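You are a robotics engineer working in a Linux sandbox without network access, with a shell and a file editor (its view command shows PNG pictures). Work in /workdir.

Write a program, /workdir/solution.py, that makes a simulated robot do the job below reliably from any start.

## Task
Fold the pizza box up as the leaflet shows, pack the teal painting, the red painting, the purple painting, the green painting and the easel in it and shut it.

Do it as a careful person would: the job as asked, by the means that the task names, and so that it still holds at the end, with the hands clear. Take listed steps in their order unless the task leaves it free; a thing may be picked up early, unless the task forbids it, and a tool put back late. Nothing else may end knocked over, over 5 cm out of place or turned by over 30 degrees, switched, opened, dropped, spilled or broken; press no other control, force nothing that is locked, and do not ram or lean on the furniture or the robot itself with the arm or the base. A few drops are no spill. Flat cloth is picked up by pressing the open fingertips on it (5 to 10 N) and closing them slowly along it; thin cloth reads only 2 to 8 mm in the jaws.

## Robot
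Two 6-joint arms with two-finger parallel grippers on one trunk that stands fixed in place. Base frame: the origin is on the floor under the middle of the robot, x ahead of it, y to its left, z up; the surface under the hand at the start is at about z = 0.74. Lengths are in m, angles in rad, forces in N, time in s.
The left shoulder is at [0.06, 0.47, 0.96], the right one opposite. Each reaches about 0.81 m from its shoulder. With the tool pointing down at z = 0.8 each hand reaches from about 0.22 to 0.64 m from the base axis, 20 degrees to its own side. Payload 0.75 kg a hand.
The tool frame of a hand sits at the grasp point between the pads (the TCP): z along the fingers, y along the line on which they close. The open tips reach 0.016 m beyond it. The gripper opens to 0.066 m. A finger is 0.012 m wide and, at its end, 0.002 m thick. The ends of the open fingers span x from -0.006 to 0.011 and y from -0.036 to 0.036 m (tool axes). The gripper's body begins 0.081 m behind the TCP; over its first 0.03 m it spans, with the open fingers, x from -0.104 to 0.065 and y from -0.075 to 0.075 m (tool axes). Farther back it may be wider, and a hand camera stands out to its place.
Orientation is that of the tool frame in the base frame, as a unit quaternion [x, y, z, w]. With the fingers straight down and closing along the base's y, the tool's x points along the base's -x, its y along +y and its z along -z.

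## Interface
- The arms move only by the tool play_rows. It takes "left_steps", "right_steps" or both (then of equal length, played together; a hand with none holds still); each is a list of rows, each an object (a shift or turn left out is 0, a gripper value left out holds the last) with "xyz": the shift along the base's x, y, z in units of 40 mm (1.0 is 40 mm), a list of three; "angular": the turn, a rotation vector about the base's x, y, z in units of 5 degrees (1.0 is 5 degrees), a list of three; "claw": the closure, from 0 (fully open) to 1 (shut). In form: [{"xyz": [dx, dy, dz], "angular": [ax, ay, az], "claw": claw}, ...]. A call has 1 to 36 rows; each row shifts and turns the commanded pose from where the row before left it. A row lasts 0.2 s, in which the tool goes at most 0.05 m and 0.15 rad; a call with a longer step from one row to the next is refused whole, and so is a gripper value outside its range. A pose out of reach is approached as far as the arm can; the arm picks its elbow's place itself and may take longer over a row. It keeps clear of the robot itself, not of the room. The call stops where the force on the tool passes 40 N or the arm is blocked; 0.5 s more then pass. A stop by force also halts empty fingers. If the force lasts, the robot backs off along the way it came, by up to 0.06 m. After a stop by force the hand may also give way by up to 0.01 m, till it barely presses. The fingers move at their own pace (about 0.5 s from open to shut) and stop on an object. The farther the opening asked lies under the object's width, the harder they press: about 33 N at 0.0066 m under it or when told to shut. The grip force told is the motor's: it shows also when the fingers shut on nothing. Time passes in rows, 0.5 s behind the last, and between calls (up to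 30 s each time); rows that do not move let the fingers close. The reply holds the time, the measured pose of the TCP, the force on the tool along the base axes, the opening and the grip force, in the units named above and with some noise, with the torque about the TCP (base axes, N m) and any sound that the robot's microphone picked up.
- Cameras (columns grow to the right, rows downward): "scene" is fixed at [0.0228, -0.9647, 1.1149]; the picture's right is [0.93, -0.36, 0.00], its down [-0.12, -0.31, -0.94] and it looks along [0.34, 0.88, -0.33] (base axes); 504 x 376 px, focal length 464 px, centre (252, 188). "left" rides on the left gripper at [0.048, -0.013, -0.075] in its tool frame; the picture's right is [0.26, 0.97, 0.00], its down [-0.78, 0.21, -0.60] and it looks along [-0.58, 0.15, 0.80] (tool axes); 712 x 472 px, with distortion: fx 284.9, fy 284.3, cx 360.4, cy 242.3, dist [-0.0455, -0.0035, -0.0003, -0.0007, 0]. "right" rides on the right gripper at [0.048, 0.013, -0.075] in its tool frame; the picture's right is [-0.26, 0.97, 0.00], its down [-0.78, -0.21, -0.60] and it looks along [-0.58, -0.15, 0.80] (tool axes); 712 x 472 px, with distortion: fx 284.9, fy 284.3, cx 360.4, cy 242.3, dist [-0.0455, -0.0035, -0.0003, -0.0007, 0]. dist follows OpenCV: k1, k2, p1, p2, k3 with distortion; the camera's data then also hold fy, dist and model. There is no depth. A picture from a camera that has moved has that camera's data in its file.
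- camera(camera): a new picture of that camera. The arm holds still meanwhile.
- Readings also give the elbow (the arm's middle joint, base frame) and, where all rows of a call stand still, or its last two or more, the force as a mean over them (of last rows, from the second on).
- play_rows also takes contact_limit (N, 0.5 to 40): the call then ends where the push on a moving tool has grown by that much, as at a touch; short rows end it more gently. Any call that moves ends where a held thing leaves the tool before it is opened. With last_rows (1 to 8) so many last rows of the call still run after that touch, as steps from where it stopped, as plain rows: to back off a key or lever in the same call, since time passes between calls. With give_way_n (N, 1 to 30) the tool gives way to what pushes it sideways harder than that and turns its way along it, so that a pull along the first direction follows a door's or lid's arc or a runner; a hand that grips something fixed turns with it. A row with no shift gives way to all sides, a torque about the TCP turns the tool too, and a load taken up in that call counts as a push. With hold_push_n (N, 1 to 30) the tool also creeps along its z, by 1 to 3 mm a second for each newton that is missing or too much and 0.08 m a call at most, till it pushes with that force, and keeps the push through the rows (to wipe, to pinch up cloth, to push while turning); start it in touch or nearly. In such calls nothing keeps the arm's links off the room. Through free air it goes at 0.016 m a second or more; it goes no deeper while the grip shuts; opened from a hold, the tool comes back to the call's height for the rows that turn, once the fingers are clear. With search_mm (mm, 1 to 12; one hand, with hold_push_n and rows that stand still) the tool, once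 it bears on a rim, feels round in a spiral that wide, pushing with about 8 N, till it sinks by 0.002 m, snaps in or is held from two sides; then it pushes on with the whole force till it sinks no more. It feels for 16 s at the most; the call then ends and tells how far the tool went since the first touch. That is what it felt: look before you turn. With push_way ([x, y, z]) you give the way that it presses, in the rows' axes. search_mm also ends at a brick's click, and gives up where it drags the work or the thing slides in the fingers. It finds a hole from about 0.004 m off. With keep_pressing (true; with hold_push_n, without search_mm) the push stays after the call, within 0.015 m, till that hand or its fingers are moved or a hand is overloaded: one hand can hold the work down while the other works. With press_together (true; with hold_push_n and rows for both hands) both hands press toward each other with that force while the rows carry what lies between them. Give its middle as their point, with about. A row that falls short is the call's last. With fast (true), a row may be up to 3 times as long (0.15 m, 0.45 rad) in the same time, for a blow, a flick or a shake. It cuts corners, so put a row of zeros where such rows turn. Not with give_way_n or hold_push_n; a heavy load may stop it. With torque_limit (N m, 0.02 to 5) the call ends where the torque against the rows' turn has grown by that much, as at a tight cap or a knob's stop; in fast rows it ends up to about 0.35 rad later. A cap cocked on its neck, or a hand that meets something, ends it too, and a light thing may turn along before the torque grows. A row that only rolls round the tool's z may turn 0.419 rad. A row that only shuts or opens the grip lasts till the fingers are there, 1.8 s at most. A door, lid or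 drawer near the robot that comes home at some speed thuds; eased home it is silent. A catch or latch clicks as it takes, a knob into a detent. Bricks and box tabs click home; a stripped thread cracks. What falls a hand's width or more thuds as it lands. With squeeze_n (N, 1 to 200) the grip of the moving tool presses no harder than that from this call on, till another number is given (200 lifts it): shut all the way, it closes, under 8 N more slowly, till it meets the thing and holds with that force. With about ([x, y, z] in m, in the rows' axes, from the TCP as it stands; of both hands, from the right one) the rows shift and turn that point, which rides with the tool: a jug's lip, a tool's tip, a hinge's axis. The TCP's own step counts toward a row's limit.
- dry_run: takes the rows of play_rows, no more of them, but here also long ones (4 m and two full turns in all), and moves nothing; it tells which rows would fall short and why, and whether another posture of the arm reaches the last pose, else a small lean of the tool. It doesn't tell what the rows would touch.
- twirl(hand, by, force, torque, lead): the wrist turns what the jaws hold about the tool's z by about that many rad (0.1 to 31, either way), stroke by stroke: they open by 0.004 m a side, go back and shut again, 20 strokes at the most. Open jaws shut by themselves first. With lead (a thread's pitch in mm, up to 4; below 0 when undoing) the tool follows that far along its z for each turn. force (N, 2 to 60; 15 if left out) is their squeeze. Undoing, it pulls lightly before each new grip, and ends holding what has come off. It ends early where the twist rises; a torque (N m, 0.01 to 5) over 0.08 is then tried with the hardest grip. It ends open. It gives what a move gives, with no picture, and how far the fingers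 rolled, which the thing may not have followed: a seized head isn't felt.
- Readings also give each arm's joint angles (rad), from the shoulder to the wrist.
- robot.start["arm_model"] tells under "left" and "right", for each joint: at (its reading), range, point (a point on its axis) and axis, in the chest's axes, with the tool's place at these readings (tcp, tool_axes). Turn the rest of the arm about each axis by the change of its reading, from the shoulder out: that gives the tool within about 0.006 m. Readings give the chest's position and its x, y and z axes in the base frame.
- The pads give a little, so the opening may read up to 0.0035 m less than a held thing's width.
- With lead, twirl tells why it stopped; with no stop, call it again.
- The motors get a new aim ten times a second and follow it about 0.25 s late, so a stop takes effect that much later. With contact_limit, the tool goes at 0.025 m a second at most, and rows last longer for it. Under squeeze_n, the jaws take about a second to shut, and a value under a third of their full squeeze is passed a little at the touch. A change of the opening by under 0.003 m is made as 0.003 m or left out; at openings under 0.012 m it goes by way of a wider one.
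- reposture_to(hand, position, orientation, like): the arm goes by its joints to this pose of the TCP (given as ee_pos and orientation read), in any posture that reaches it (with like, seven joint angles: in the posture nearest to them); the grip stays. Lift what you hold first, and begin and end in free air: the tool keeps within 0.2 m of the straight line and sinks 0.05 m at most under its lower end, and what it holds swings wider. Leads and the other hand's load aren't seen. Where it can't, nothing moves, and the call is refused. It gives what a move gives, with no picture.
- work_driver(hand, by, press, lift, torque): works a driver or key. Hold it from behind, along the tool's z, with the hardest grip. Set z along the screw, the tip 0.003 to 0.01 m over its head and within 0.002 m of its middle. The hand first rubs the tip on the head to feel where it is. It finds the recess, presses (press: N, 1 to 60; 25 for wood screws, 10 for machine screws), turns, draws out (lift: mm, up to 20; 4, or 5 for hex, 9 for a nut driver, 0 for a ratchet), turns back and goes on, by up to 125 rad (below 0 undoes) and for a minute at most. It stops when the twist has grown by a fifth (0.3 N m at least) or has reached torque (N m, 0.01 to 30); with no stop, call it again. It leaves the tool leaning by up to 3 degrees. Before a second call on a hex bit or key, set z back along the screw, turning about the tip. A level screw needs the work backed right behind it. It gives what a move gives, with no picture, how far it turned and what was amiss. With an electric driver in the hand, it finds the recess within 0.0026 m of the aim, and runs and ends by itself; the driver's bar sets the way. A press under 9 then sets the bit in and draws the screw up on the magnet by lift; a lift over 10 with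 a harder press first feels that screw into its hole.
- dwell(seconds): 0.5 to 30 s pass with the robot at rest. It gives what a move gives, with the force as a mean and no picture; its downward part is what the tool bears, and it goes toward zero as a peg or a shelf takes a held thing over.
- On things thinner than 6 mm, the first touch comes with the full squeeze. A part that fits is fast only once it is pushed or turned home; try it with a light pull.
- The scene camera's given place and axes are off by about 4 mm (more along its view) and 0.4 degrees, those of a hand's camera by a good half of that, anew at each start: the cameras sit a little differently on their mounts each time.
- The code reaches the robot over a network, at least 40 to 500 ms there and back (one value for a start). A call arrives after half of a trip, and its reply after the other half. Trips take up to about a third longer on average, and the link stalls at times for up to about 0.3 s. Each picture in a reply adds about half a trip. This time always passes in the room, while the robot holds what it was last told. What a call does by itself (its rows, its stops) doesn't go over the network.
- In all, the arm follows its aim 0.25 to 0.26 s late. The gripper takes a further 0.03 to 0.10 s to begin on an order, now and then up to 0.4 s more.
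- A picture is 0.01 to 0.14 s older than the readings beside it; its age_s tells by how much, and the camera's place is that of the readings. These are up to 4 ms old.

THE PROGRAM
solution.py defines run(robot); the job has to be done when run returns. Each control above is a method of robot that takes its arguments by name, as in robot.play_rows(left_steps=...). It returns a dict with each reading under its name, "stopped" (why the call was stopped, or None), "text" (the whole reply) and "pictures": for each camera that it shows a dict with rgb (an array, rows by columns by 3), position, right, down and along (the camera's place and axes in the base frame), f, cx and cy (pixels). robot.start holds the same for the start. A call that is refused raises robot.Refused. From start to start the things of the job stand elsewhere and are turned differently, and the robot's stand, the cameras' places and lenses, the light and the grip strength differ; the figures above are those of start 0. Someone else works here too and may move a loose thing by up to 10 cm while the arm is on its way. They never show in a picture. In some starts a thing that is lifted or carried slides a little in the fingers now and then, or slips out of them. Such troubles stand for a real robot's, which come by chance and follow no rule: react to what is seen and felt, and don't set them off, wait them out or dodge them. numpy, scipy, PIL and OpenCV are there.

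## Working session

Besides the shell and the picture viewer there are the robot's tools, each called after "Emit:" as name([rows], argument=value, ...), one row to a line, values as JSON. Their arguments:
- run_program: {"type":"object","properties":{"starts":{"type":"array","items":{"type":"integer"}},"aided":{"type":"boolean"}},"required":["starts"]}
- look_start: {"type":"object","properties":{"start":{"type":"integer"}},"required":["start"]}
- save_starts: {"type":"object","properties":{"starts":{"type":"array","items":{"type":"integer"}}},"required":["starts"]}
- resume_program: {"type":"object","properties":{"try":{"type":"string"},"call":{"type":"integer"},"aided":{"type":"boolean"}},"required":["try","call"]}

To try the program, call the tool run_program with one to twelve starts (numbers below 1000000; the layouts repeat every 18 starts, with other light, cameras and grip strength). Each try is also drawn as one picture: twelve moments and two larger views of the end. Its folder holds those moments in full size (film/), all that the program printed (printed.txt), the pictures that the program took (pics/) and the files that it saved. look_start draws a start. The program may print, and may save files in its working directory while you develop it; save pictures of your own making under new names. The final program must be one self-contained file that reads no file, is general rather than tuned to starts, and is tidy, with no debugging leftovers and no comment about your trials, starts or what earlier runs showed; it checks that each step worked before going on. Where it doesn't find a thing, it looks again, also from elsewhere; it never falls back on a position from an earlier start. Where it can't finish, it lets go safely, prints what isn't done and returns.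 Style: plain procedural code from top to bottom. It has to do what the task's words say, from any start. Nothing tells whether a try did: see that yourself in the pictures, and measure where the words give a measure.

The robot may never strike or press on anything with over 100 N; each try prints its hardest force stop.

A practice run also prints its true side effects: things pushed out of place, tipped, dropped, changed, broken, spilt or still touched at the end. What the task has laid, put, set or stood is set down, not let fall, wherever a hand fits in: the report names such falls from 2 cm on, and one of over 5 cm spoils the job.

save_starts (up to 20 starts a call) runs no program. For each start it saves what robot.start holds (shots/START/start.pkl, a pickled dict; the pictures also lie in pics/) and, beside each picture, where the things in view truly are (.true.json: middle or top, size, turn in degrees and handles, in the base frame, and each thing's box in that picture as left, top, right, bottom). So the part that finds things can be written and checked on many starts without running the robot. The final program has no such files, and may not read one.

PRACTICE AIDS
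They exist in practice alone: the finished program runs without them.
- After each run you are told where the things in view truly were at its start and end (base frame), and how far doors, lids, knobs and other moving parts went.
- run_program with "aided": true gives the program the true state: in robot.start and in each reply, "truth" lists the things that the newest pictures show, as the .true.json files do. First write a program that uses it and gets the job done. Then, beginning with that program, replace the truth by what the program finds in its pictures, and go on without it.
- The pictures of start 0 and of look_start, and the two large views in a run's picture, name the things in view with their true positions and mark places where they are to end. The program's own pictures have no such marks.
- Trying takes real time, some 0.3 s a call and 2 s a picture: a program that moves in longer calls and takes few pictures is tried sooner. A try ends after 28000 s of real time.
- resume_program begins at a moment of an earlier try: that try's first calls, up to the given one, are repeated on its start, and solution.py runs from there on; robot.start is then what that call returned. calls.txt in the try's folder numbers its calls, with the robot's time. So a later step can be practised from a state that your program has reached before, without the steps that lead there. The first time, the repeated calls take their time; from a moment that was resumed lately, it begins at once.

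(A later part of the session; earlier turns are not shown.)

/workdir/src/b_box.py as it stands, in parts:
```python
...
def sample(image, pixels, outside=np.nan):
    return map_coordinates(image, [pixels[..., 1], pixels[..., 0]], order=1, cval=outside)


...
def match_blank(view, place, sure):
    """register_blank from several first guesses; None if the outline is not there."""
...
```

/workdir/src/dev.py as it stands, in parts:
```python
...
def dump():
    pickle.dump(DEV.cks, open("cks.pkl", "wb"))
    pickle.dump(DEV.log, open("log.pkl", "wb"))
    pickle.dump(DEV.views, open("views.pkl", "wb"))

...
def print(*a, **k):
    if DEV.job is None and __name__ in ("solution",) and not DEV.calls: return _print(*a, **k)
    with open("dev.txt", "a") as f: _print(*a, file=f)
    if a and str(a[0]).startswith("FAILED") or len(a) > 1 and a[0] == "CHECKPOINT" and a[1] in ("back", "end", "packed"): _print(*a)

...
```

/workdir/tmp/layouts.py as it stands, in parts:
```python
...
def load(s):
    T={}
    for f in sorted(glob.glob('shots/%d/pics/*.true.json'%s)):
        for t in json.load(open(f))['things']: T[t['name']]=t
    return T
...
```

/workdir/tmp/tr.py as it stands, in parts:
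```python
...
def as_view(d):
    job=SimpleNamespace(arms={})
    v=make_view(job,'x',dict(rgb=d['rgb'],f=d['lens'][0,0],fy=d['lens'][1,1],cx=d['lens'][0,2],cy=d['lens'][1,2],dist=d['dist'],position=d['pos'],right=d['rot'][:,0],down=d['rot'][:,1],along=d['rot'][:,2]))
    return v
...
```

```bash
cd /workdir && cat src/h_find.py src/i_pack.py src/j_main.py
```

```text
# ---------------------------------------------------------------- finding the paintings and the easel

def bar(a, b, width, low, high):
    """The corners of a level bar from a to b (mm)."""
    aside = width / 2 * unit([a[1] - b[1], b[0] - a[0]])
    return np.array([[*(end + side * aside), z] for end in np.array([a, b]) for side in (-1, 1) for z in (low, high)]) / 1000


def painting(hues, slot):
    return SimpleNamespace(bars=[bar((0, -25), (0, 25), 50, 0, 16)], hues=hues, period=90, grip=0.0, slot=slot)


# Each thing: its shape, its hues, the turn after which it looks the same, where along its y it is gripped
# across its x, and its place in the box (mm).
THINGS = {"teal painting": painting((150, 228), (57, -35)), "red painting": painting((-10, 58), (0, -35)),
          "purple painting": painting((240, 352), (-57, -35)), "green painting": painting((62, 150), (-48, 31)),
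          "easel": SimpleNamespace(bars=[bar((-20, -42), (-7, 38), 6, 4, 10), bar((20, -42), (7, 38), 6, 4, 10),
                                         bar((-26, -22), (26, -22), 9, 10, 18), bar((-13, 22), (13, 22), 8, 10, 14),
                                         bar((0, -38), (0, 32), 6, 0, 5)], hues=(-5, 45), period=360, grip=-0.022, slot=(35, 31))}


def evidence(view, name):
    """For each pixel: 1 if it has a thing's colour, and not that of the table, the board or the card; below 0 if it has
    another; 0 if glare or the fingers hide it."""
    tint = np.log((view.smooth[..., :2] + 6) / (view.smooth[..., 1:] + 6))
    grey = np.median(np.vstack([tint[(np.abs(view.warmth) < 0.06) & (view.hidden == 0)], [[-0.02, -0.04]] * 2000]), axis=0)
    wood = np.median(np.vstack([tint[np.abs(tint - grey - [0.18, 0.27]).max(axis=2) < 0.13], [grey + [0.18, 0.27]] * 2000]), axis=0)
    hue = cv2.cvtColor(view.smooth / 255, cv2.COLOR_RGB2HSV)[..., 0]
    low, high = THINGS[name].hues
    if name == "easel":
        redder = tint[..., 0] - wood[0]
        strength = np.minimum((redder - 0.04) / 0.07, (0.45 - redder) / 0.1)
    else:
        between = np.clip((tint - grey) @ (wood - grey) / np.sum((wood - grey) ** 2), 0, 1.15)
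        strength = (np.linalg.norm(tint - grey - between[..., None] * (wood - grey), axis=2) - 0.1) / (0.25 if low < 0 else 0.12)
    share = np.clip(strength, 0, 1) * ((hue - low) % 360 < high - low) * (view.light > 20)
    return np.maximum((share - 0.25) / 0.75, np.where((view.hidden > 0) | (view.smooth.min(axis=2) > 205), 0, -1))


def match_thing(view, name, colour, near, reach, cell, yaws):
    """The best match of a thing's outline, as seen at near (x, y, height of its foot), within reach of there:
    score, x, y and yaw."""
    half, steps = int(0.075 / cell), np.arange(-int(reach / cell) - int(0.075 / cell), int(reach / cell) + int(0.075 / cell) + 1)
    level, eye = near[2] + 0.012, view.pos - near - 0.012 * EZ
    votes, best = top_down(view, colour, near[0] + cell * steps, near[1] + cell * steps, level), (-np.inf,)
    if name != "easel":
        votes = cv2.morphologyEx(votes, cv2.MORPH_CLOSE, np.ones((1 + 2 * int(0.004 / cell),) * 2))
    for yaw in yaws:
        shape = np.zeros((2 * half + 1,) * 2, np.uint8)
        for corners in THINGS[name].bars:
            corners = corners @ turn(EZ, yaw).T - 0.012 * EZ
            flat = eye[:2] + (corners[:, :2] - eye[:2]) * eye[2] / (eye[2] - corners[:, 2:])
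            cv2.fillConvexPoly(shape, cv2.convexHull(np.round(16 * (flat[:, ::-1] / cell + half)).astype(np.int32)), 1, shift=4)
        around = cv2.dilate(shape, np.ones((1 + 2 * int(0.007 / cell),) * 2)) - shape
        score = (cv2.matchTemplate(votes, shape.astype(np.float32), cv2.TM_CCORR)
                 - cv2.matchTemplate(np.maximum(votes, 0), around.astype(np.float32), cv2.TM_CCORR)) / shape.sum()
        spot = np.unravel_index(score.argmax(), score.shape)
        best = max(best, (score.max(), *(near[:2] + cell * steps[half + np.array(spot)]), yaw))
    return best


def box_coordinates(job, point):
    """x and y of a point in the box frame, in mm."""
    return 1000 * (np.asarray(point)[:2] - job.place[:2]) @ turn(EZ, job.place[2])[:2, :2]


def support(job, point):
    """The point below this one on the board, the box's floor or the table."""
    height = BOARD[2] if off_board(job, np.asarray(point)) < 0 else CARD if np.abs(box_coordinates(job, point)).max() < 96 else 0
    return np.r_[point[:2], TABLE + height]


def find_thing(job, view, name, near, reach):
    """Where a picture shows a thing within reach of a point: its foot and yaw, and the score of the match."""
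    colour, period = evidence(view, name), THINGS[name].period
    _, x, y, yaw = match_thing(view, name, colour, np.r_[near[:2], TABLE + 0.006], reach, 0.003, np.radians(np.arange(0, period, 10)))
    yaws = np.radians(np.arange(0, period, 6))
    for reach, cell in ((0.02, 0.0015), (0.005, 0.0007)):
        foot = support(job, (x, y))
        score, x, y, yaw = match_thing(view, name, colour, foot, reach, cell, yaws)
        yaws = yaw + np.radians(np.arange(-6, 7))
    return SimpleNamespace(foot=np.r_[x, y, foot[2]], yaw=yaw, score=score)


def find_things(job, names):
    """Looks over the table, from more and more places, until these things have been seen well."""
    best = {}
    for number, (hand, x, y) in enumerate((("left", 0.38, 0.1), ("left", 0.38, 0.3), ("left", 0.52, 0.2), ("left", 0.27, 0.05),
                                           ("left", 0.27, 0.35), ("right", 0.3, -0.15), ("right", 0.42, -0.1), ("right", 0.3, -0.4))):
        park(job, other_hand(hand))
        view = view_from(job, hand, pose([x, y, 1.0], DOWN, JAW))
        for name in names:
            thing = find_thing(job, view, name, (x + 0.08, y), 0.3)
            if thing.score > max(best[name].score if name in best else 0, 0.4):
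                best[name] = thing
        if len(best) == len(names) and (min(thing.score for thing in best.values()) > 0.65 or number > 1):
            job.things.update(best)
            for name in names: tell_thing(job, name, "found")
            return
    raise Failed("not found: the " + ", the ".join(name for name in names if name not in best))


def see_thing(job, hand, name, reach):
    """Measures a thing anew from where the hand is; tells how far it is from where it was thought to be."""
    old = job.things[name]
    thing = find_thing(job, look(job, hand), name, old.foot, reach)
    if thing.score < 0.35:
        print("not seen", name, thing.score)
        return np.inf
    period = np.radians(THINGS[name].period)
    turned = (thing.yaw - old.yaw + period / 2) % period - period / 2
    thing.yaw, job.things[name] = old.yaw + turned, thing
    tell_thing(job, name, "seen")
    return np.linalg.norm(thing.foot - old.foot) + 0.05 * abs(turned)


# ---------------------------------------------------------------- packing

def gripping(name, thing, hold, height=0.0, opening=JAW):
    """The pose with the jaws across a thing. hold: the hand's heading from the thing's yaw, and its lean back."""
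    rot = turn(EZ, thing.yaw) @ deg(EZ, hold[0]) @ deg(EY, -hold[1]) @ DOWN
    return by_finger(thing.foot + turn(EZ, thing.yaw) @ [0, THINGS[name].grip, 0.005 + height], rot, 0, opening)


def lying(foot, heading, hold):
    """A thing as it lies when a hand with this heading has set it down."""
    return SimpleNamespace(foot=foot, yaw=np.radians(heading - hold[0]))


def corners_of(name, thing):
    return np.vstack(THINGS[name].bars) @ turn(EZ, thing.yaw).T + thing.foot


def clearance(job, name, points):
    """How far points stay from the other things, seen from above."""
    gaps = [1.0]
    for other, thing in job.things.items():
        if other != name:
            size = np.abs(np.vstack(THINGS[other].bars)[:, :2]).max(axis=0)
            beyond = np.abs((points - thing.foot)[:, :2] @ turn(EZ, thing.yaw)[:2, :2]) - size
            gaps.append((np.linalg.norm(np.maximum(beyond, 0), axis=1) + np.minimum(beyond.max(axis=1), 0)).min())
    return min(gaps)


def fingers_at(point):
    """Points on the outside of the open fingers' ends."""
    return point.pos + np.array([(x, side * y, z) for x in (-0.004, 0.012) for side in (-1, 1)
                                 for y, z in ((0.035, TIP), (0.04, 0))]) @ point.rot.T


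def carrying_path(job, name, thing, goal, hold):
    """The poses by which a thing is carried: low over the others, and higher only over the box's walls."""
    start, end = (gripping(name, place, hold, 0, 0.0) for place in (thing, goal))
    ground, path = start.pos[2] - thing.foot[2] + TABLE, [start]
    for point in [start] + between(start, end, 0.015):
        beside = np.abs(box_coordinates(job, point.pos)).max() / 1000 - 0.15
        path.append(pose([*point.pos[:2], ground + np.interp(beside, [0.01, 0.06], [0.066, 0.04])], point.rot, 0.0))
    return path + [gripping(name, goal, hold, 0.022, 0.0)]


def holds_for(job, hand, name, thing, tilts):
    """The holds by which a hand can reach a thing without touching the others."""
    holds = [(twist, tilt) for tilt in tilts for twist in ((90, 270) if name == "easel" else (0, 90, 180, 270))]
    return [hold for hold in holds if clearance(job, name, fingers_at(gripping(name, thing, hold))) > 0.001
            and ease_of(job.arms[hand], [gripping(name, thing, hold, 0.05), gripping(name, thing, hold)]) > 0.03]


def way_room(job, hand, name, thing, goal, hold):
    return ease_of(job.arms[hand], carrying_path(job, name, thing, goal, hold)[::3] + [gripping(name, goal, hold)])


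def slot_of(job, name, hold):
    return lying(in_box(job, *THINGS[name].slot, 3), np.degrees(job.place[2]), hold)


def way_to_box(job, name, thing):
    """The hold by which the right hand can take a thing to its place in the box, or None."""
    for hold in holds_for(job, "right", name, thing, (0, 12, 24)):
        if way_room(job, "right", name, thing, slot_of(job, name, hold), hold) > 0.03:
            return hold
    return None


def free_spots(job, name):
    """Level places between the arms where a thing can be set down, the handiest first."""
    radius, spots = (0.058 if name == "easel" else 0.046), []
    for point in np.mgrid[0.26:0.47:0.015, -0.04:0.17:0.015, 0:1].reshape(3, -1).T:
        gap = min(clearance(job, name, point[None]), np.abs(box_coordinates(job, point)).max() / 1000 - 0.115) - radius
        if gap > 0 and not -0.025 < off_board(job, point) < radius + 0.004:
            far = max(np.linalg.norm((point - arm.points[1])[:2]) for arm in job.arms.values())
            spots.append((far - 2 * min(gap, 0.015) + max(0.305 - point[0], 0), *point))
    return [support(job, spot[1:]) for spot in sorted(spots)]


def plan_for(job, name):
    """The next move of a thing, as hand, hold and goal: into the box, or by the left hand to within the right one's reach."""
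    thing = job.things[name]
    hold = way_to_box(job, name, thing)
    if hold:
        return "right", hold, slot_of(job, name, hold)
    holds = holds_for(job, "left", name, thing, (0, 12, 24, 33, 42, -12, -24))
    for spot in free_spots(job, name)[:12:2]:
        for hold in holds[:4]:
            for heading in (-70, -90, -45, -115, 0):
                goal = lying(spot, heading, hold)
                if way_room(job, "left", name, thing, goal, hold) > 0.03 and way_to_box(job, name, goal):
                    return "left", hold, goal
    return None


def hover(job, hand, name, hold):
    """The highest pose over a thing, up to 0.1 m, that the arm can reach."""
    options = [gripping(name, job.things[name], hold, height) for height in (0.1, 0.08, 0.05)]
    return next((option for option in options if ease_of(job.arms[hand], [option]) > 0.03), options[-1])


def take(job, hand, name, hold):
    """Looks at a thing from far and from near, and grips it unless it has moved; tells if it is held."""
    arm = job.arms[hand]
    park(job, other_hand(hand))
    swing(job, hand, hover(job, hand, name, hold))
    shift = see_thing(job, hand, name, 0.14)
    if shift < 0.02:
        move(job, hand, gripping(name, job.things[name], hold, 0.03), step=0.012)
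        shift = see_thing(job, hand, name, 0.14)
    if shift > 0.02:
        move(job, hand, pose(true_pose(arm)[0] + 0.02 * EZ, true_pose(arm)[1]))
        if shift == np.inf:
            find_things(job, [name])
        return False
    thing = job.things[name]
    move(job, hand, gripping(name, thing, hold, 0.017), step=0.006)
    settle(job, hand, gripping(name, thing, hold, 0.017))
    if move(job, hand, gripping(name, thing, hold), step=0.005, free=False):
        play(job, {hand: [gripping(name, thing, hold, 0, 0.0)] * 7}, free=False, squeeze_n=20)
    say_grip(job, hand, name, "grip")
    if 0.034 < arm.opening < 0.058:
        return True
    release(job, hand, JAW)
    return False


def release(job, hand, opening):
    """Opens the jaws where they are, and lifts the hand if it is low."""
    pos, rot = true_pose(job.arms[hand])
    play(job, {hand: [pose(pos, rot, opening)] * 4}, free=False, squeeze_n=200)
    if pos[2] < TABLE + 0.055:
        move(job, hand, pose(pos + 0.022 * EZ, rot, opening), step=0.006)
        move(job, hand, pose(pos + 0.045 * EZ, rot, opening), step=0.012)


def set_down(job, hand, name, hold, goal):
    """Carries the held thing to its goal and sets it down; tells if it got there. If the hand is stopped on its way,
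    the thing is put back; if it slips out, it is looked for."""
    arm, thing = job.arms[hand], job.things[name]
    path = carrying_path(job, name, thing, goal, hold)
    path = path_through(job, hand, path[1:2], 0.007) + path[2:-1] + between(*path[-2:], 0.009, ease=True)
    arrived = play(job, {hand: path}, carrying=True) and play(job, {hand: path[-1:] * 2}, carrying=True)
    if arm.opening < 0.03 or "held thing left" in (job.reply["stopped"] or ""):
        print("SLIPPED", name)
        release(job, hand, JAW)
        find_things(job, [name])
        return False
    if not arrived:
        goal = thing
        move(job, hand, gripping(name, goal, hold, 0.05, 0.0), step=0.012, carrying=True)
    move(job, hand, gripping(name, goal, hold, 0.0005, 0.0), step=0.004, free=False, carrying=True)
    say_grip(job, hand, name, "down")
    job.things[name], arrived = goal, arrived and arm.opening > 0.03
    release(job, hand, min(max(arm.opening, 0.048) + 0.009, JAW))
    return arrived


def is_packed(job, name):
    """Whether a thing lies on the box's floor, clear of where the lid's wings and flap go."""
    corners = np.array([box_coordinates(job, corner) for corner in corners_of(name, job.things[name])])
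    return np.abs(corners[:, 0]).max() < 87 and -80 < corners[:, 1].min() and corners[:, 1].max() < 68


def left_to_pack(job, names):
    """Looks into the box from above, and tells which of these things do not lie in it as they should."""
    park(job, "left")
    locate(job, viewpoint(in_box(job, 20, 0, 0), 0.3, 0, 0, JAW))
    lost = [name for name in names if see_thing(job, "right", name, 0.14) == np.inf]
    if lost:
        find_things(job, lost)
    return [name for name in names if not is_packed(job, name)]


def pack_things(job):
    """Packs the things in the order of their list; one is left for later only while others are in its way."""
    find_things(job, list(THINGS))
    todo = list(THINGS)
    for _ in range(40):
        name, plan = next(((name, plan) for name in todo for plan in [plan_for(job, name)] if plan), (None, None))
        if plan is None:
            break
        hand, hold, goal = plan
        print("--", name, hand, hold, goal.foot * 1e3, np.degrees(goal.yaw))
        if take(job, hand, name, hold) and set_down(job, hand, name, hold, goal) and hand == "right":
            out = left_to_pack(job, [other for other in THINGS if other == name or other not in todo])
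            todo = [other for other in THINGS if other in out or other in todo and other != name]
        if not todo:
            return
    raise Failed("not packed: the " + ", the ".join(todo))


# ---------------------------------------------------------------- the job

def withdraw(job):
    """Lets go of whatever the hands hold, and takes them up and out of the way."""
    for hand in HANDS:
        try:
            if true_pose(job.arms[hand])[0][2] < TABLE + 0.2:
                release(job, hand, JAW)
            park(job, hand)
        except (Failed, job.robot.Refused) as reason:
            print("The %s hand could not be taken away: %s" % (hand, reason))


def run(robot):
    job = make_job(robot)
    steps = [("finding the box", survey), ("folding up the sides", fold_sides), ("folding in the ears", fold_ears),
             ("folding the front wall", fold_front), ("folding the lid's wings and flap", fold_wings),
             ("creasing the back wall", crease_back), ("packing", pack_things), ("shutting the lid", close_box)]
    for number, (_, step) in enumerate(steps):
        try:
            step(job)
        except (Failed, robot.Refused) as reason:
            print("Stopped: %s. Not done: %s." % (reason, ", ".join(title for title, _ in steps[number:])))
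            break
    else:
        print("The box is folded, packed and shut.")
    withdraw(job)
```

```bash
cd /workdir && cat src/dev.py; cat tmp/mkset.py tmp/ev.py tmp/evs.py tmp/vw.py tmp/tr.py
```

```text
# ---------------------------------------------------------------- dev helpers
import pickle, base64, time
np.set_printoptions(suppress=True, precision=1, linewidth=220)
NAMES = {"front wall": "front", "wall top": "top", "inner wall": "inner", "back wall": "back", "lid": "lid", "lid flap": "flap"}
for _a, _b in (("left", "far"), ("right", "near")):
    for _c, _d in (("side", "side"), ("front ear", "front ear"), ("back ear", "back ear"), ("lid wing", "wing")):
        NAMES[_a + " " + _c] = _b + " " + _d
DEV = SimpleNamespace(until=1e99, stops=0, max_stops=1, calls=0, log=[], truth={}, fresh={}, views=[], job=None)

def note_truth(reply):
    if "truth" in reply:
        DEV.fresh = {t["name"]: t for t in reply["truth"]}
        DEV.truth.update(DEV.fresh)

def true_place():
    b = DEV.truth["pizza box"]
    return np.r_[b["centre"][:2], np.radians(b["yaw"] % 360 - 180)]

def true_folds():
    return {NAMES[n[10:]]: t["now"] for n, t in DEV.fresh.items() if "now" in t}

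def tstr():
    if "pizza box" not in DEV.truth: return ""
    b = DEV.truth["pizza box"]
    sh = lambda n: "".join(w[0] for w in n.split()) if " " in n else n
    return "box %.0f %.0f %.0f yaw %.0f tilt %s | " % (*(np.array(b["centre"]) * 1e3), b["yaw"] % 360 - 180, b["tilt"]) + " ".join("%s=%.0f" % (sh(n), v) for n, v in sorted(true_folds().items()) if abs(v) > 0.5)

def wrap(robot):
    def mk(name):
        def call(**kw):
            if time.time() > DEV.until: print("FAILED real time", DEV.calls); raise SystemExit
            r = getattr(robot, name)(**kw)
            DEV.calls += 1
            note_truth(r)
            if r.get("stopped"):
                print("  STOP", DEV.calls, r["stopped"][:90]); DEV.stops += "held thing" not in r["stopped"]
                if DEV.stops > DEV.max_stops: raise SystemExit
            for line in r["text"].split("\n"):
                if name != "dry_run" and any(w in line.lower() for w in ("sound","hear","short","click","micro","thud","crack","snap")): print("  TXT", DEV.calls, line[:200])
            DEV.log.append((DEV.calls, name, {k: v for k, v in r.items() if k not in ("pictures", "text", "truth")},
                            {h: (a.command, a.side.copy(), a.lag.copy()) for h, a in DEV.job.arms.items()} if DEV.job else None))
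            return r
        return call
    note_truth(robot.start)
    return SimpleNamespace(start=robot.start, Refused=robot.Refused, **{n: mk(n) for n in ("play_rows", "camera", "dwell", "dry_run", "reposture_to")})

def checkpoint(job, name):
    auto_ck(job)
    print("CHECKPOINT", name, "call", DEV.calls, "t %.0f" % job.reply["time_s"], tstr())

def restore(robot):
    d, DEV.calls, tr = pickle.loads(base64.b64decode(CK))
    DEV.truth = {**tr, **DEV.truth}
    job = SimpleNamespace(**{"clicked": False, "things": {}, **d}, robot=robot, matches=[])
    if "left_ee_pos" in robot.start: take_reply(job, robot.start)
    DEV.job = job
    for a in job.arms.values():
        if not hasattr(a, "anchor"): a.aim = a.anchor = None
    return job

DEV.cks = {}
def auto_ck(job):
    DEV.cks[DEV.calls] = pickle.dumps(({k: v for k, v in vars(job).items() if k not in ("robot", "reply", "matches", "views")}, DEV.calls, DEV.truth))
_play = play
def play(job, *a, **k):
    DEV.job = job
    r = _play(job, *a, **k); auto_ck(job)
    return r

def dump():
    pickle.dump(DEV.cks, open("cks.pkl", "wb"))
    pickle.dump(DEV.log, open("log.pkl", "wb"))
    pickle.dump(DEV.views, open("views.pkl", "wb"))

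def tipbox(job, hand):
    p, r = true_pose(job.arms[hand]); R, t = box_frame(job.place)
    return R.T @ (p + TIP * r[:, 2] - t) * 1e3

def say(job, tag, hand="right"):
    a = job.arms[hand]
    print(DEV.calls, tag, "tip", tipbox(job, hand), "op %.1f" % (a.opening * 1e3), "F", box_frame(job.place)[0].T @ a.force, tstr())

_look = look
def look(job, camera):
    v = _look(job, camera); auto_ck(job)
    DEV.views.append(dict(call=DEV.calls, camera=camera, rgb=v.rgb, lens=v.lens, dist=v.dist, pos=v.pos, rot=v.rot, truth=dict(DEV.truth), fresh=list(DEV.fresh),
                          place=getattr(job, "place", None), folds=dict(getattr(job, "folds", {})), hands={h: (*true_pose(a), a.opening) for h, a in job.arms.items()}))
    return v

def relocate_flat(job, h, target=(0,0,0)):
    v = look(job, h); m = match_blank(v, job.place, sure=True)
    def f(x):
        R, t = box_frame(x); return ((project(v, m.local @ R.T + t)[0] - m.target) * m.normals).sum(axis=1)
    job.place = least_squares(f, job.place, x_scale=[1, 1, 5]).x
def leanof(job,h,out,up):
    r=true_pose(job.arms[h])[1]; return np.degrees(np.arctan2(r[:,2]@out,-r[:,2]@up))
def tips(job,h):
    p, r = true_pose(job.arms[h]); R, t = box_frame(job.place); o=job.arms[h].opening
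    return [R.T @ (p + r@[TIP_X,s*o/2,TIP] - t) * 1e3 for s in (-1,1)]
def say2(job,tag,h='right'):
    a=job.arms[h]; t=tips(job,h)
    print(DEV.calls, tag, t[0], t[1], "op %.1f gf %.1f" % (a.opening * 1e3, job.reply[h+'_finger_force']), "F", box_frame(job.place)[0].T @ a.force, tstr().replace('tilt 0 ',''))

def run(robot):
    try: experiment(restore(wrap(robot)) if CK else make_job(wrap(robot)))
    except (Failed, SystemExit) as e: print("FAILED", e)
    finally: dump()

def true_state(job):
    folds = dict(job.folds); folds.update({NAMES[n[10:]]: t["now"] for n, t in DEV.truth.items() if "now" in t})
    seen = [("floor" if n == "pizza box" else NAMES[n[10:]], t["centre"]) for n, t in DEV.fresh.items() if n == "pizza box" or "now" in t]
    names = {n for n, _ in seen} | {"floor"}
    def whole(n): return n == "floor" or (n in names and whole(PANELS[n].parent))
    seen = [(n, c) for n, c in seen if whole(n)]
    def f(x):
        fr = panel_frames(x, folds)
        return np.r_[np.concatenate([(fr[n][0] @ np.r_[(PANELS[n].outline.min(0) + PANELS[n].outline.max(0)) / 2, 0.0015] + fr[n][1])[:2] - c[:2] for n, c in seen] + [[]]), (x - true_place()) * [0.3, 0.3, 0.03]]
    return least_squares(f, true_place()).x, folds
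def set_gauge(job):
    job.gauge = true_state(job)[0], np.array(job.place)
def gauged(job):
    (t0, c0), (t, folds) = job.gauge, true_state(job)
    return np.r_[c0[:2] + turn(EZ, c0[2] - t0[2])[:2, :2] @ (t[:2] - t0[:2]), t[2] + c0[2] - t0[2]], folds
def report(job, tag, fit, free):
    if "pizza box" not in DEV.truth or not hasattr(job, "gauge"):
        print(DEV.calls, tag, fit.place * [1e3, 1e3, 57.3], "n%d s%.2f" % (fit.count, fit.share), {k: round(fit.folds[k]) for k in free or {}}); return
    place, folds = gauged(job); DEV.views[-1]["true"] = place, folds
    print(DEV.calls, tag, "%.0f %.0f y%.0f" % tuple(fit.place * [1e3, 1e3, 57.3]), "err", (fit.place - place) * [1e3, 1e3, 57.3], "n%d s%.2f d%.1f" % (fit.count, fit.share, fit.doubt[:2].max() * 1e3),
          " ".join("%s %.0f/%.0f" % ("".join(w[0] for w in k.split()), fit.folds[k], folds[k]) for k in free or {}))
def say2(job,tag,h='right'):
    a=job.arms[h]; p, r = true_pose(a); R, t = box_frame(gauged(job)[0] if "pizza box" in DEV.truth and hasattr(job, "gauge") else job.place)
    t=[R.T @ (p + r@[TIP_X,s*a.opening/2,TIP] - t) * 1e3 for s in (-1,1)]
    f=lambda v: " ".join("%.0f" % x for x in v[:2]) + " %.1f" % v[2]
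    print(DEV.calls, tag, "[%s][%s] op%.0f gf%.0f F[%.0f %.0f %.0f]" % (f(t[0]), f(t[1]), a.opening * 1e3, job.reply[h+'_finger_force'], *(R.T @ a.force)), tstr().replace('tilt 0 ','').replace('box ',''))
TIP_X=0.004

def tstr():
    if "pizza box" not in DEV.truth: return ""
    b = DEV.truth["pizza box"]; f=dict.fromkeys(CREASES,0); f.update({NAMES[n[10:]]: t["now"] for n, t in DEV.truth.items() if "now" in t})
    return "%.0f %.0f y%.0f t%s | " % (*(np.array(b["centre"][:2]) * 1e3), b["yaw"] % 360 - 180, b["tilt"]) + " ".join(
        k + ",".join("%.0f" % f[n] for n in names) for k, names in (("s",("far side","near side")),("fe",("far front ear","near front ear")),("be",("far back ear","near back ear")),("F",("front","top","inner")),("w",("far wing","near wing","flap")),("L",("back","lid"))) if any(abs(f[n])>0.5 for n in names) and not (k in ("s","fe","F") and f["inner"]>85 and abs(f["top"]-90)<3))

def tell(job,tag,left,right):
    place,f=gauged(job); j=moved(job,place); L=job.arms['left']; Rr=job.arms['right']; R=box_frame(place)[0]
    c=fingertip(j,'left',left[0]); a=f['back']+f['lid']; d=c-on_lid(f['back'],f['lid'],0.174); B=fingertip(j,'right',right[0])
    e=on_lid(f['back'],f['lid'],0.174)+0.0407*ray(180-a-f['flap'])
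    print(DEV.calls,tag,'b%.0f a%.0f f%.0f rho%.0f gap%.1f'%(f['back'],a,f['flap'],1e3*d@ray(180-a-f['flap']),1e3*d@ray(270-a-f['flap'])-1.5),'c',c*1e3,'e',e*1e3,'B',B*1e3,'FL',(R.T@L.force)[1:],'FR',(R.T@Rr.force)[1:],'box',1e3*(place-job.place)[:2],'t',DEV.truth['pizza box']['tilt'])

_print = print
def print(*a, **k):
    if DEV.job is None and __name__ in ("solution",) and not DEV.calls: return _print(*a, **k)
    with open("dev.txt", "a") as f: _print(*a, file=f)
    if a and str(a[0]).startswith("FAILED") or len(a) > 1 and a[0] == "CHECKPOINT" and a[1] in ("back", "end", "packed"): _print(*a)

def true_thing(job, name):
    t = DEV.truth[name]; (t0, c0) = job.gauge
    return np.r_[c0[:2] + turn(EZ, c0[2] - t0[2])[:2, :2] @ (np.array(t["centre"][:2]) - t0[:2]), t["foot_top_z"][0]], t["yaw"], t["tilt"]
def tell_thing(job, name, tag):
    th = job.things[name]; s = ""
    if name in DEV.truth and hasattr(job, "gauge"):
        p, yaw, tilt = true_thing(job, name); s = "err %s y%.0f tilt %s" % ((th.foot - p) * 1e3, (np.degrees(th.yaw) - yaw + 45) % 90 - 45, tilt)
    print(DEV.calls, tag, name[:5], th.foot * 1e3, "y%.0f s%.2f" % (np.degrees(th.yaw), th.score), "box", box_coordinates(job, th.foot), s)
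def say_grip(job, hand, name, tag):
    a = job.arms[hand]; p, r = true_pose(a)
    print(DEV.calls, tag, hand, "tip", (p + tip_lever(r, 0, 0)) * 1e3, "op %.1f" % (a.opening * 1e3), "F", a.force, "t %.0f" % job.reply["time_s"])
from tr import *
import re,os
out=[]
for run in sorted(glob.glob('/workdir/runs/09[2-9]_*')+glob.glob('/workdir/runs/1[0-9][0-9]_*')):
    if not os.path.exists(run+'/dev.txt'): continue
    lines=open(run+'/dev.txt').read().split('\n')
    if not any(' seen ' in l for l in lines): continue
    views={d['call']:d for d in pickle.load(open(run+'/views.pkl','rb'))}; cks=pickle.load(open(run+'/cks.pkl','rb'))
    last=0
    for l in lines:
        m=re.match(r'(\d+) seen (\w+)',l)
        if m: call=int(m[1]); name=[n for n in THINGS if n.startswith(m[2])][0]
        elif l.startswith('not seen'):
            name=[n for n in THINGS if n in l][0]; call=min(c for c in views if c>last)
        else:
            m=re.match(r'(\d+) ',l)
            if m: last=int(m[1])
            continue
        last=call
        if call not in views or call not in cks: continue
        d=views[call]; j=pickle.loads(cks[call])[0]
        if 'gauge' not in j or name not in d['truth']: continue
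        t=d['truth'][name]; t0,c0=j['gauge']
        p=np.r_[c0[:2]+turn(EZ,c0[2]-t0[2])[:2,:2]@(np.array(t['centre'][:2])-t0[:2]),t['foot_top_z'][0]]
        ok,png=cv2.imencode('.png',d['rgb'])
        out.append(dict(run=run[-11:],call=call,name=name,true=p,yaw=t['yaw'],fresh=name in d['fresh'],near=j['things'][name].foot,board=j['board'],place=j['place'],view={**{k:d[k] for k in ('lens','dist','pos','rot')},'png':png}))
print(len(out)); pickle.dump(out,open('set.pkl','wb'))
from tr import *
S=pickle.load(open('set.pkl','rb'))
def view_of(s): return as_view({**s['view'],'rgb':cv2.imdecode(s['view']['png'],1)})
if __name__=='__main__':
  res=[]
  for s in S[int(sys.argv[1])::2]:
    f=find_thing(SimpleNamespace(board=s['board'],place=s['place']),view_of(s),s['name'],s['near'],0.14)
    res.append((s['run'],s['call'],s['name'],s['fresh'],f.score,np.linalg.norm((f.foot-s['true'])[:2])*1e3,abs((np.degrees(f.yaw)-s['yaw']+45)%90-45)))
  pickle.dump(res,open('res%s_%s.pkl'%(sys.argv[2],sys.argv[1]),'wb'))
import pickle,sys,numpy as np
r=sum([pickle.load(open('res%s_%d.pkl'%(sys.argv[1],i),'rb')) for i in (0,1)],[])
for n in sorted({x[2] for x in r}):
    g=[x for x in r if x[2]==n and x[5]<6]
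    print(n,len(g),'score',np.round(np.percentile([x[4] for x in g],[0,5,25,50]),2),'err',np.round(np.percentile([x[5] for x in g],[50,90,100]),1),'yaw',np.round(np.percentile([x[6] for x in g],[50,90,100]),1))
for x in sorted(r):
    if x[5]>=6 or x[4]<0.42 or x[6]>5: print(x[:4],'s%.2f e%.1f y%.0f'%x[4:])
from tr import *
run=sys.argv[1]; calls=[int(c) for c in sys.argv[2].split(',')]; name=sys.argv[3] if len(sys.argv)>3 else None
tiles=[]
for d in pickle.load(open('/workdir/runs/%s/views.pkl'%run,'rb')):
    if d['call'] in calls:
        v=as_view(d); im=cv2.resize(v.rgb[...,::-1],(534,354)); cv2.putText(im,str(d['call']),(5,20),0,0.7,(0,255,255),2)
        if name:
            e=evidence(v,[n for n in THINGS if n.startswith(name)][0]); e=np.clip(e*190+64,0,255).astype(np.uint8)
            im=np.vstack([im,cv2.resize(np.repeat(e[...,None],3,2),(534,354))])
        tiles.append(im)
while len(tiles)%3: tiles.append(tiles[0]*0)
cv2.imwrite('a.png',np.vstack([np.hstack(tiles[i:i+3]) for i in range(0,len(tiles),3)]))
import sys,glob,time
sys.path.insert(0,'/workdir')
from solution import *
def as_view(d):
    job=SimpleNamespace(arms={})
    v=make_view(job,'x',dict(rgb=d['rgb'],f=d['lens'][0,0],fy=d['lens'][1,1],cx=d['lens'][0,2],cy=d['lens'][1,2],dist=d['dist'],position=d['pos'],right=d['rot'][:,0],down=d['rot'][:,1],along=d['rot'][:,2]))
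    return v
def draw(v,place,folds):
    im=v.rgb[...,::-1].copy(); ch,px,n=silhouette(v,stacked_frames(place,folds)); off,found=find_edges(v,px,n,3)
    for p,o,f in zip(px,off,found): cv2.circle(im,tuple(np.round(p).astype(int)),1,(0,255,0) if f and abs(o)<1.3 else (0,0,255),-1)
    return im
if __name__=='__main__':
  rng=np.random.default_rng(0); ims=[]
  for run in sys.argv[1:]:
    for d in pickle.load(open(glob.glob('/workdir/runs/%s*/views.pkl'%run)[0],'rb')):
        if 'true' not in d: continue
        v=as_view(d); tp,tf=d['true']; pf=d['folds']
        name=max(CREASES,key=lambda n:abs(tf[n]-pf[n]))
        if abs(tf[name]-pf[name])<1: name='far side'
        t0=time.time(); p0=tp+rng.normal(size=3)*[0.008,0.008,0.04]
        fits=[fit_box([v],p0,{**tf,name:a},{name:25},(32,16,8,4,3)) for a in (5,30,55,80)]
        f=max(fits,key=lambda f:f.score)
        print(run,d['call'],name,'%.0f -> %.0f'%(tf[name],f.folds[name]),'err',(f.place-tp)*[1e3,1e3,57.3],'doubt',f.doubt*[1e3,1e3,57.3,1],f.count,'%.2f'%f.share,[(round(g.folds[name]),round(g.score)) for g in fits],'%.1fs'%(time.time()-t0))
        ims.append(draw(v,f.place,f.folds))
  ims=ims[::max(len(ims)//6,1)][:6]
  cv2.imwrite('a.png',np.vstack([np.hstack(ims[i:i+2]) for i in range(0,len(ims)-1,2)]))
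```

```bash
cd /workdir/tmp && ls ../runs | tail -50 | tr '\n' ' '; nproc; cat > wb.py <<'EOF'
from tr import *
import os
out={}
for run in sorted(glob.glob('/workdir/runs/09[2-9]_*')):
    if not os.path.exists(run+'/views.pkl'): continue
    V=pickle.load(open(run+'/views.pkl','rb'))
    for cam in ('left','right'):
        vs=[d for d in V if d['camera']==cam and d['place'] is not None and not any(d['folds'].values())][2:6]
        T=[];C=[]
        for d in vs:
            v=as_view(d); m=match_blank(v,d['place'],True)
            if m is None: continue
            for L,k in ((T,8),(C,-8)):
                L.append(np.stack([sample(v.smooth[...,c],m.target+k*m.normals) for c in range(3)],1))
        if not T: continue
        t=np.nanmedian(np.vstack(T),0); c=np.nanmedian(np.vstack(C),0); out[run[-11:],cam]=t,c
        print(run[-11:],cam,t.round(0),c.round(0),'tint %.2f %.2f'%tuple(np.log(t[:2]/t[1:])),'card-table %.2f %.2f'%tuple(np.log(c[:2]/c[1:])-np.log(t[:2]/t[1:])))
pickle.dump(out,open('wb.pkl','wb'))
EOF
time python3 wb.py
```

```text
075_start16 076_start16 077_start16 078_start16 079_start16 080_start0 080_start11 080_start6 081_start0 081_start11 081_start6 082_start0 082_start11 082_start6 083_start0 084_start0 085_start0 086_start0 087_start0 088_start0 089_start0 090_start0 091_start0 092_start0 093_start11 093_start6 094_start18 094_start20 094_start21 094_start23 094_start24 094_start25 094_start26 094_start28 094_start29 094_start31 094_start32 094_start34 095_start19 095_start22 095_start27 095_start30 095_start33 095_start35 095_start41 095_start44 095_start46 095_start49 095_start50 095_start52 2
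093_start11 left [173. 177. 185.] [185. 159. 126.] tint -0.02 -0.04 card-table 0.18 0.28
093_start11 right [153. 158. 167.] [167. 142. 113.] tint -0.03 -0.06 card-table 0.19 0.28
/093_start6 left [176. 181. 184.] [197. 169. 135.] tint -0.03 -0.01 card-table 0.18 0.24
/093_start6 right [162. 163. 168.] [183. 152. 117.] tint -0.01 -0.03 card-table 0.19 0.29
094_start18 left [161. 149. 147.] [176. 134.  97.] tint 0.08 0.02 card-table 0.20 0.30
094_start18 right [150. 147. 149.] [162. 131.  98.] tint 0.02 -0.01 card-table 0.19 0.30
094_start20 left [168. 173. 179.] [186. 159. 124.] tint -0.03 -0.03 card-table 0.19 0.28
094_start20 right [163. 164. 169.] [182. 151. 116.] tint -0.01 -0.03 card-table 0.20 0.30
094_start21 left [160. 162. 167.] [178. 150. 117.] tint -0.02 -0.03 card-table 0.19 0.28
094_start21 right [176. 183. 191.] [193. 166. 130.] tint -0.04 -0.04 card-table 0.19 0.29
094_start24 left [178. 176. 176.] [197. 163. 130.] tint 0.01 -0.00 card-table 0.18 0.23
094_start24 right [168. 165. 170.] [183. 149. 114.] tint 0.01 -0.03 card-table 0.19 0.30
094_start25 left [166. 178. 190.] [183. 162. 134.] tint -0.07 -0.07 card-table 0.19 0.26
094_start25 right [194. 202. 214.] [208. 179. 146.] tint -0.04 -0.06 card-table 0.19 0.27
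094_start26 left [156. 154. 157.] [180. 147. 112.] tint 0.01 -0.02 card-table 0.19 0.29
094_start26 right [152. 150. 156.] [166. 136. 104.] tint 0.01 -0.03 card-table 0.19 0.30
094_start28 left [168. 172. 182.] [185. 157. 126.] tint -0.02 -0.06 card-table 0.19 0.28
094_start28 right [178. 175. 179.] [192. 157. 121.] tint 0.02 -0.02 card-table 0.19 0.28
094_start29 left [188. 189. 196.] [201. 168. 132.] tint -0.00 -0.04 card-table 0.18 0.27
094_start29 right [183. 184. 194.] [196. 163. 128.] tint -0.00 -0.05 card-table 0.19 0.29
094_start31 left [181. 182. 192.] [201. 167. 134.] tint -0.01 -0.05 card-table 0.19 0.28
094_start31 right [176. 176. 180.] [195. 161. 125.] tint -0.00 -0.02 card-table 0.19 0.28
094_start34 left [184. 178. 179.] [201. 161. 123.] tint 0.04 -0.01 card-table 0.18 0.28
094_start34 right [168. 165. 166.] [185. 151. 114.] tint 0.02 -0.01 card-table 0.18 0.29
095_start19 left [171. 172. 176.] [181. 153. 119.] tint -0.00 -0.03 card-table 0.17 0.28
095_start19 right [174. 177. 181.] [192. 163. 126.] tint -0.02 -0.02 card-table 0.18 0.28
095_start22 left [165. 170. 185.] [184. 157. 128.] tint -0.03 -0.08 card-table 0.19 0.28
095_start22 right [168. 173. 186.] [183. 158. 129.] tint -0.03 -0.07 card-table 0.18 0.27
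095_start27 left [164. 166. 178.] [180. 150. 121.] tint -0.01 -0.07 card-table 0.19 0.29
095_start27 right [152. 164. 184.] [168. 149. 125.] tint -0.08 -0.11 card-table 0.19 0.29
095_start30 left [146. 146. 153.] [162. 134. 105.] tint -0.00 -0.05 card-table 0.19 0.29
095_start30 right [178. 187. 201.] [192. 167. 135.] tint -0.05 -0.07 card-table 0.19 0.29
095_start33 left [158. 165. 175.] [188. 163. 132.] tint -0.04 -0.06 card-table 0.19 0.27
095_start33 right [184. 184. 201.] [209. 173. 144.] tint -0.00 -0.09 card-table 0.19 0.27
095_start35 left [153. 163. 176.] [171. 150. 122.] tint -0.06 -0.08 card-table 0.20 0.28
095_start35 right [134. 167. 212.] [143. 147. 142.] tint -0.23 -0.24 card-table 0.20 0.28
095_start41 left [162. 165. 174.] [177. 150. 119.] tint -0.02 -0.05 card-table 0.19 0.28
095_start41 right [152. 157. 167.] [168. 143. 113.] tint -0.03 -0.06 card-table 0.19 0.30
095_start44 left [134. 139. 150.] [155. 134. 110.] tint -0.04 -0.07 card-table 0.18 0.27
095_start44 right [188. 182. 191.] [204. 163. 130.] tint 0.03 -0.05 card-table 0.19 0.27
095_start46 left [154. 156. 168.] [174. 146. 121.] tint -0.01 -0.08 card-table 0.19 0.27
095_start46 right [172. 175. 186.] [187. 157. 127.] tint -0.02 -0.06 card-table 0.19 0.28
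095_start49 left [163. 160. 159.] [190. 157. 118.] tint 0.01 0.01 card-table 0.18 0.28
095_start49 right [156. 154. 159.] [170. 138. 105.] tint 0.01 -0.03 card-table 0.20 0.30
095_start50 left [169. 163. 165.] [194. 156. 120.] tint 0.04 -0.01 card-table 0.18 0.27
095_start50 right [169. 167. 171.] [182. 148. 114.] tint 0.01 -0.02 card-table 0.19 0.29
095_start52 left [142. 149. 156.] [158. 139. 109.] tint -0.05 -0.04 card-table 0.18 0.28
095_start52 right [140. 148. 158.] [155. 136. 109.] tint -0.05 -0.07 card-table 0.19 0.28
real	0m29.350s
user	0m25.431s
sys	0m2.826s
```

```bash
cd /workdir/tmp && cat > wb2.py <<'EOF'
from tr import *
import os
W=pickle.load(open('wb.pkl','rb'))
def grey_of(rgb):
    pixels=cv2.blur(rgb,(5,5))[::4,::4].reshape(-1,3).astype(float)
    pixels=pixels[(pixels.mean(axis=1)>0.8*np.median(pixels))&(pixels.max(axis=1)<250)]
    warmth=np.log(pixels[:,0]/pixels[:,2])
    return np.median(pixels[np.abs(warmth-np.percentile(warmth,25))<0.1],axis=0), np.mean(np.abs(warmth-np.percentile(warmth,25))<0.1)
tiles=[]
for run in sorted(glob.glob('/workdir/runs/09[2-9]_*')):
    if not os.path.exists(run+'/views.pkl'): continue
    V=pickle.load(open(run+'/views.pkl','rb'))
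    for cam in ('left','right'):
        if (run[-11:],cam) not in W: continue
        t=W[run[-11:],cam][0]; d=[d for d in V if d['camera']==cam][0]; g,s=grey_of(d['rgb'])
        print(run[-11:],cam,'%.3f %.3f'%tuple(np.log(g[:2]/g[1:])-np.log(t[:2]/t[1:])),'%.2f'%s,end=' | ')
    print()
V=pickle.load(open('/workdir/runs/095_start35/views.pkl','rb'))
R=[d for d in V if d['camera']=='right']; L=[d for d in V if d['camera']=='left']
tiles=[cv2.resize(d['rgb'][...,::-1],(534,354)) for d in (R[0],R[len(R)//2],R[-3],L[0],L[len(L)//2],L[-1])]
cv2.imwrite('a.png',np.vstack([np.hstack(tiles[i:i+3]) for i in range(0,len(tiles),3)]))
EOF
python3 wb2.py
```

```text
093_start11 left -0.017 -0.009 0.57 | 093_start11 right -0.006 -0.004 0.65 | 
/093_start6 left 0.003 0.015 0.50 | /093_start6 right 0.012 0.008 0.43 | 
094_start18 left -0.009 -0.000 0.58 | 094_start18 right 0.003 -0.003 0.45 | 
094_start20 left 0.008 -0.002 0.35 | 094_start20 right 0.002 0.003 0.36 | 
094_start21 left -0.003 -0.004 0.55 | 094_start21 right 0.001 0.004 0.47 | 

094_start24 left 0.014 0.007 0.51 | 094_start24 right -0.002 0.009 0.40 | 
094_start25 left 0.029 0.048 0.47 | 094_start25 right -0.004 0.000 0.35 | 
094_start26 left 0.006 0.013 0.50 | 094_start26 right -0.005 0.005 0.53 | 
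094_start28 left -0.004 0.015 0.50 | 094_start28 right -0.005 0.006 0.48 | 
094_start29 left -0.002 -0.003 0.68 | 094_start29 right -0.007 0.000 0.62 | 
094_start31 left -0.000 -0.003 0.49 | 094_start31 right 0.004 0.010 0.43 | 

094_start34 left 0.003 0.008 0.41 | 094_start34 right -0.000 -0.000 0.39 | 
095_start19 left -0.019 -0.015 0.62 | 095_start19 right -0.009 -0.002 0.55 | 
095_start22 left -0.002 0.002 0.63 | 095_start22 right -0.009 -0.003 0.42 | 
095_start27 left -0.006 0.003 0.36 | 095_start27 right 0.013 -0.000 0.38 | 
095_start30 left -0.006 -0.001 0.66 | 095_start30 right -0.010 -0.001 0.44 | 
095_start33 left -0.008 -0.001 0.30 | 095_start33 right 0.007 0.009 0.38 | 
095_start35 left -0.001 0.003 0.54 | 095_start35 right 0.015 -0.000 0.48 | 
095_start41 left 0.029 0.031 0.39 | 095_start41 right 0.009 0.009 0.50 | 
095_start44 left -0.011 -0.010 0.55 | 095_start44 right 0.000 -0.004 0.58 | 
095_start46 left -0.006 0.008 0.59 | 095_start46 right -0.001 0.005 0.44 | 
095_start49 left -0.007 -0.006 0.54 | 095_start49 right 0.007 0.015 0.42 | 
095_start50 left -0.010 -0.005 0.58 | 095_start50 right 0.006 -0.009 0.49 | 
095_start52 left -0.010 0.019 0.41 | 095_start52 right -0.001 0.001 0.39 | 
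```

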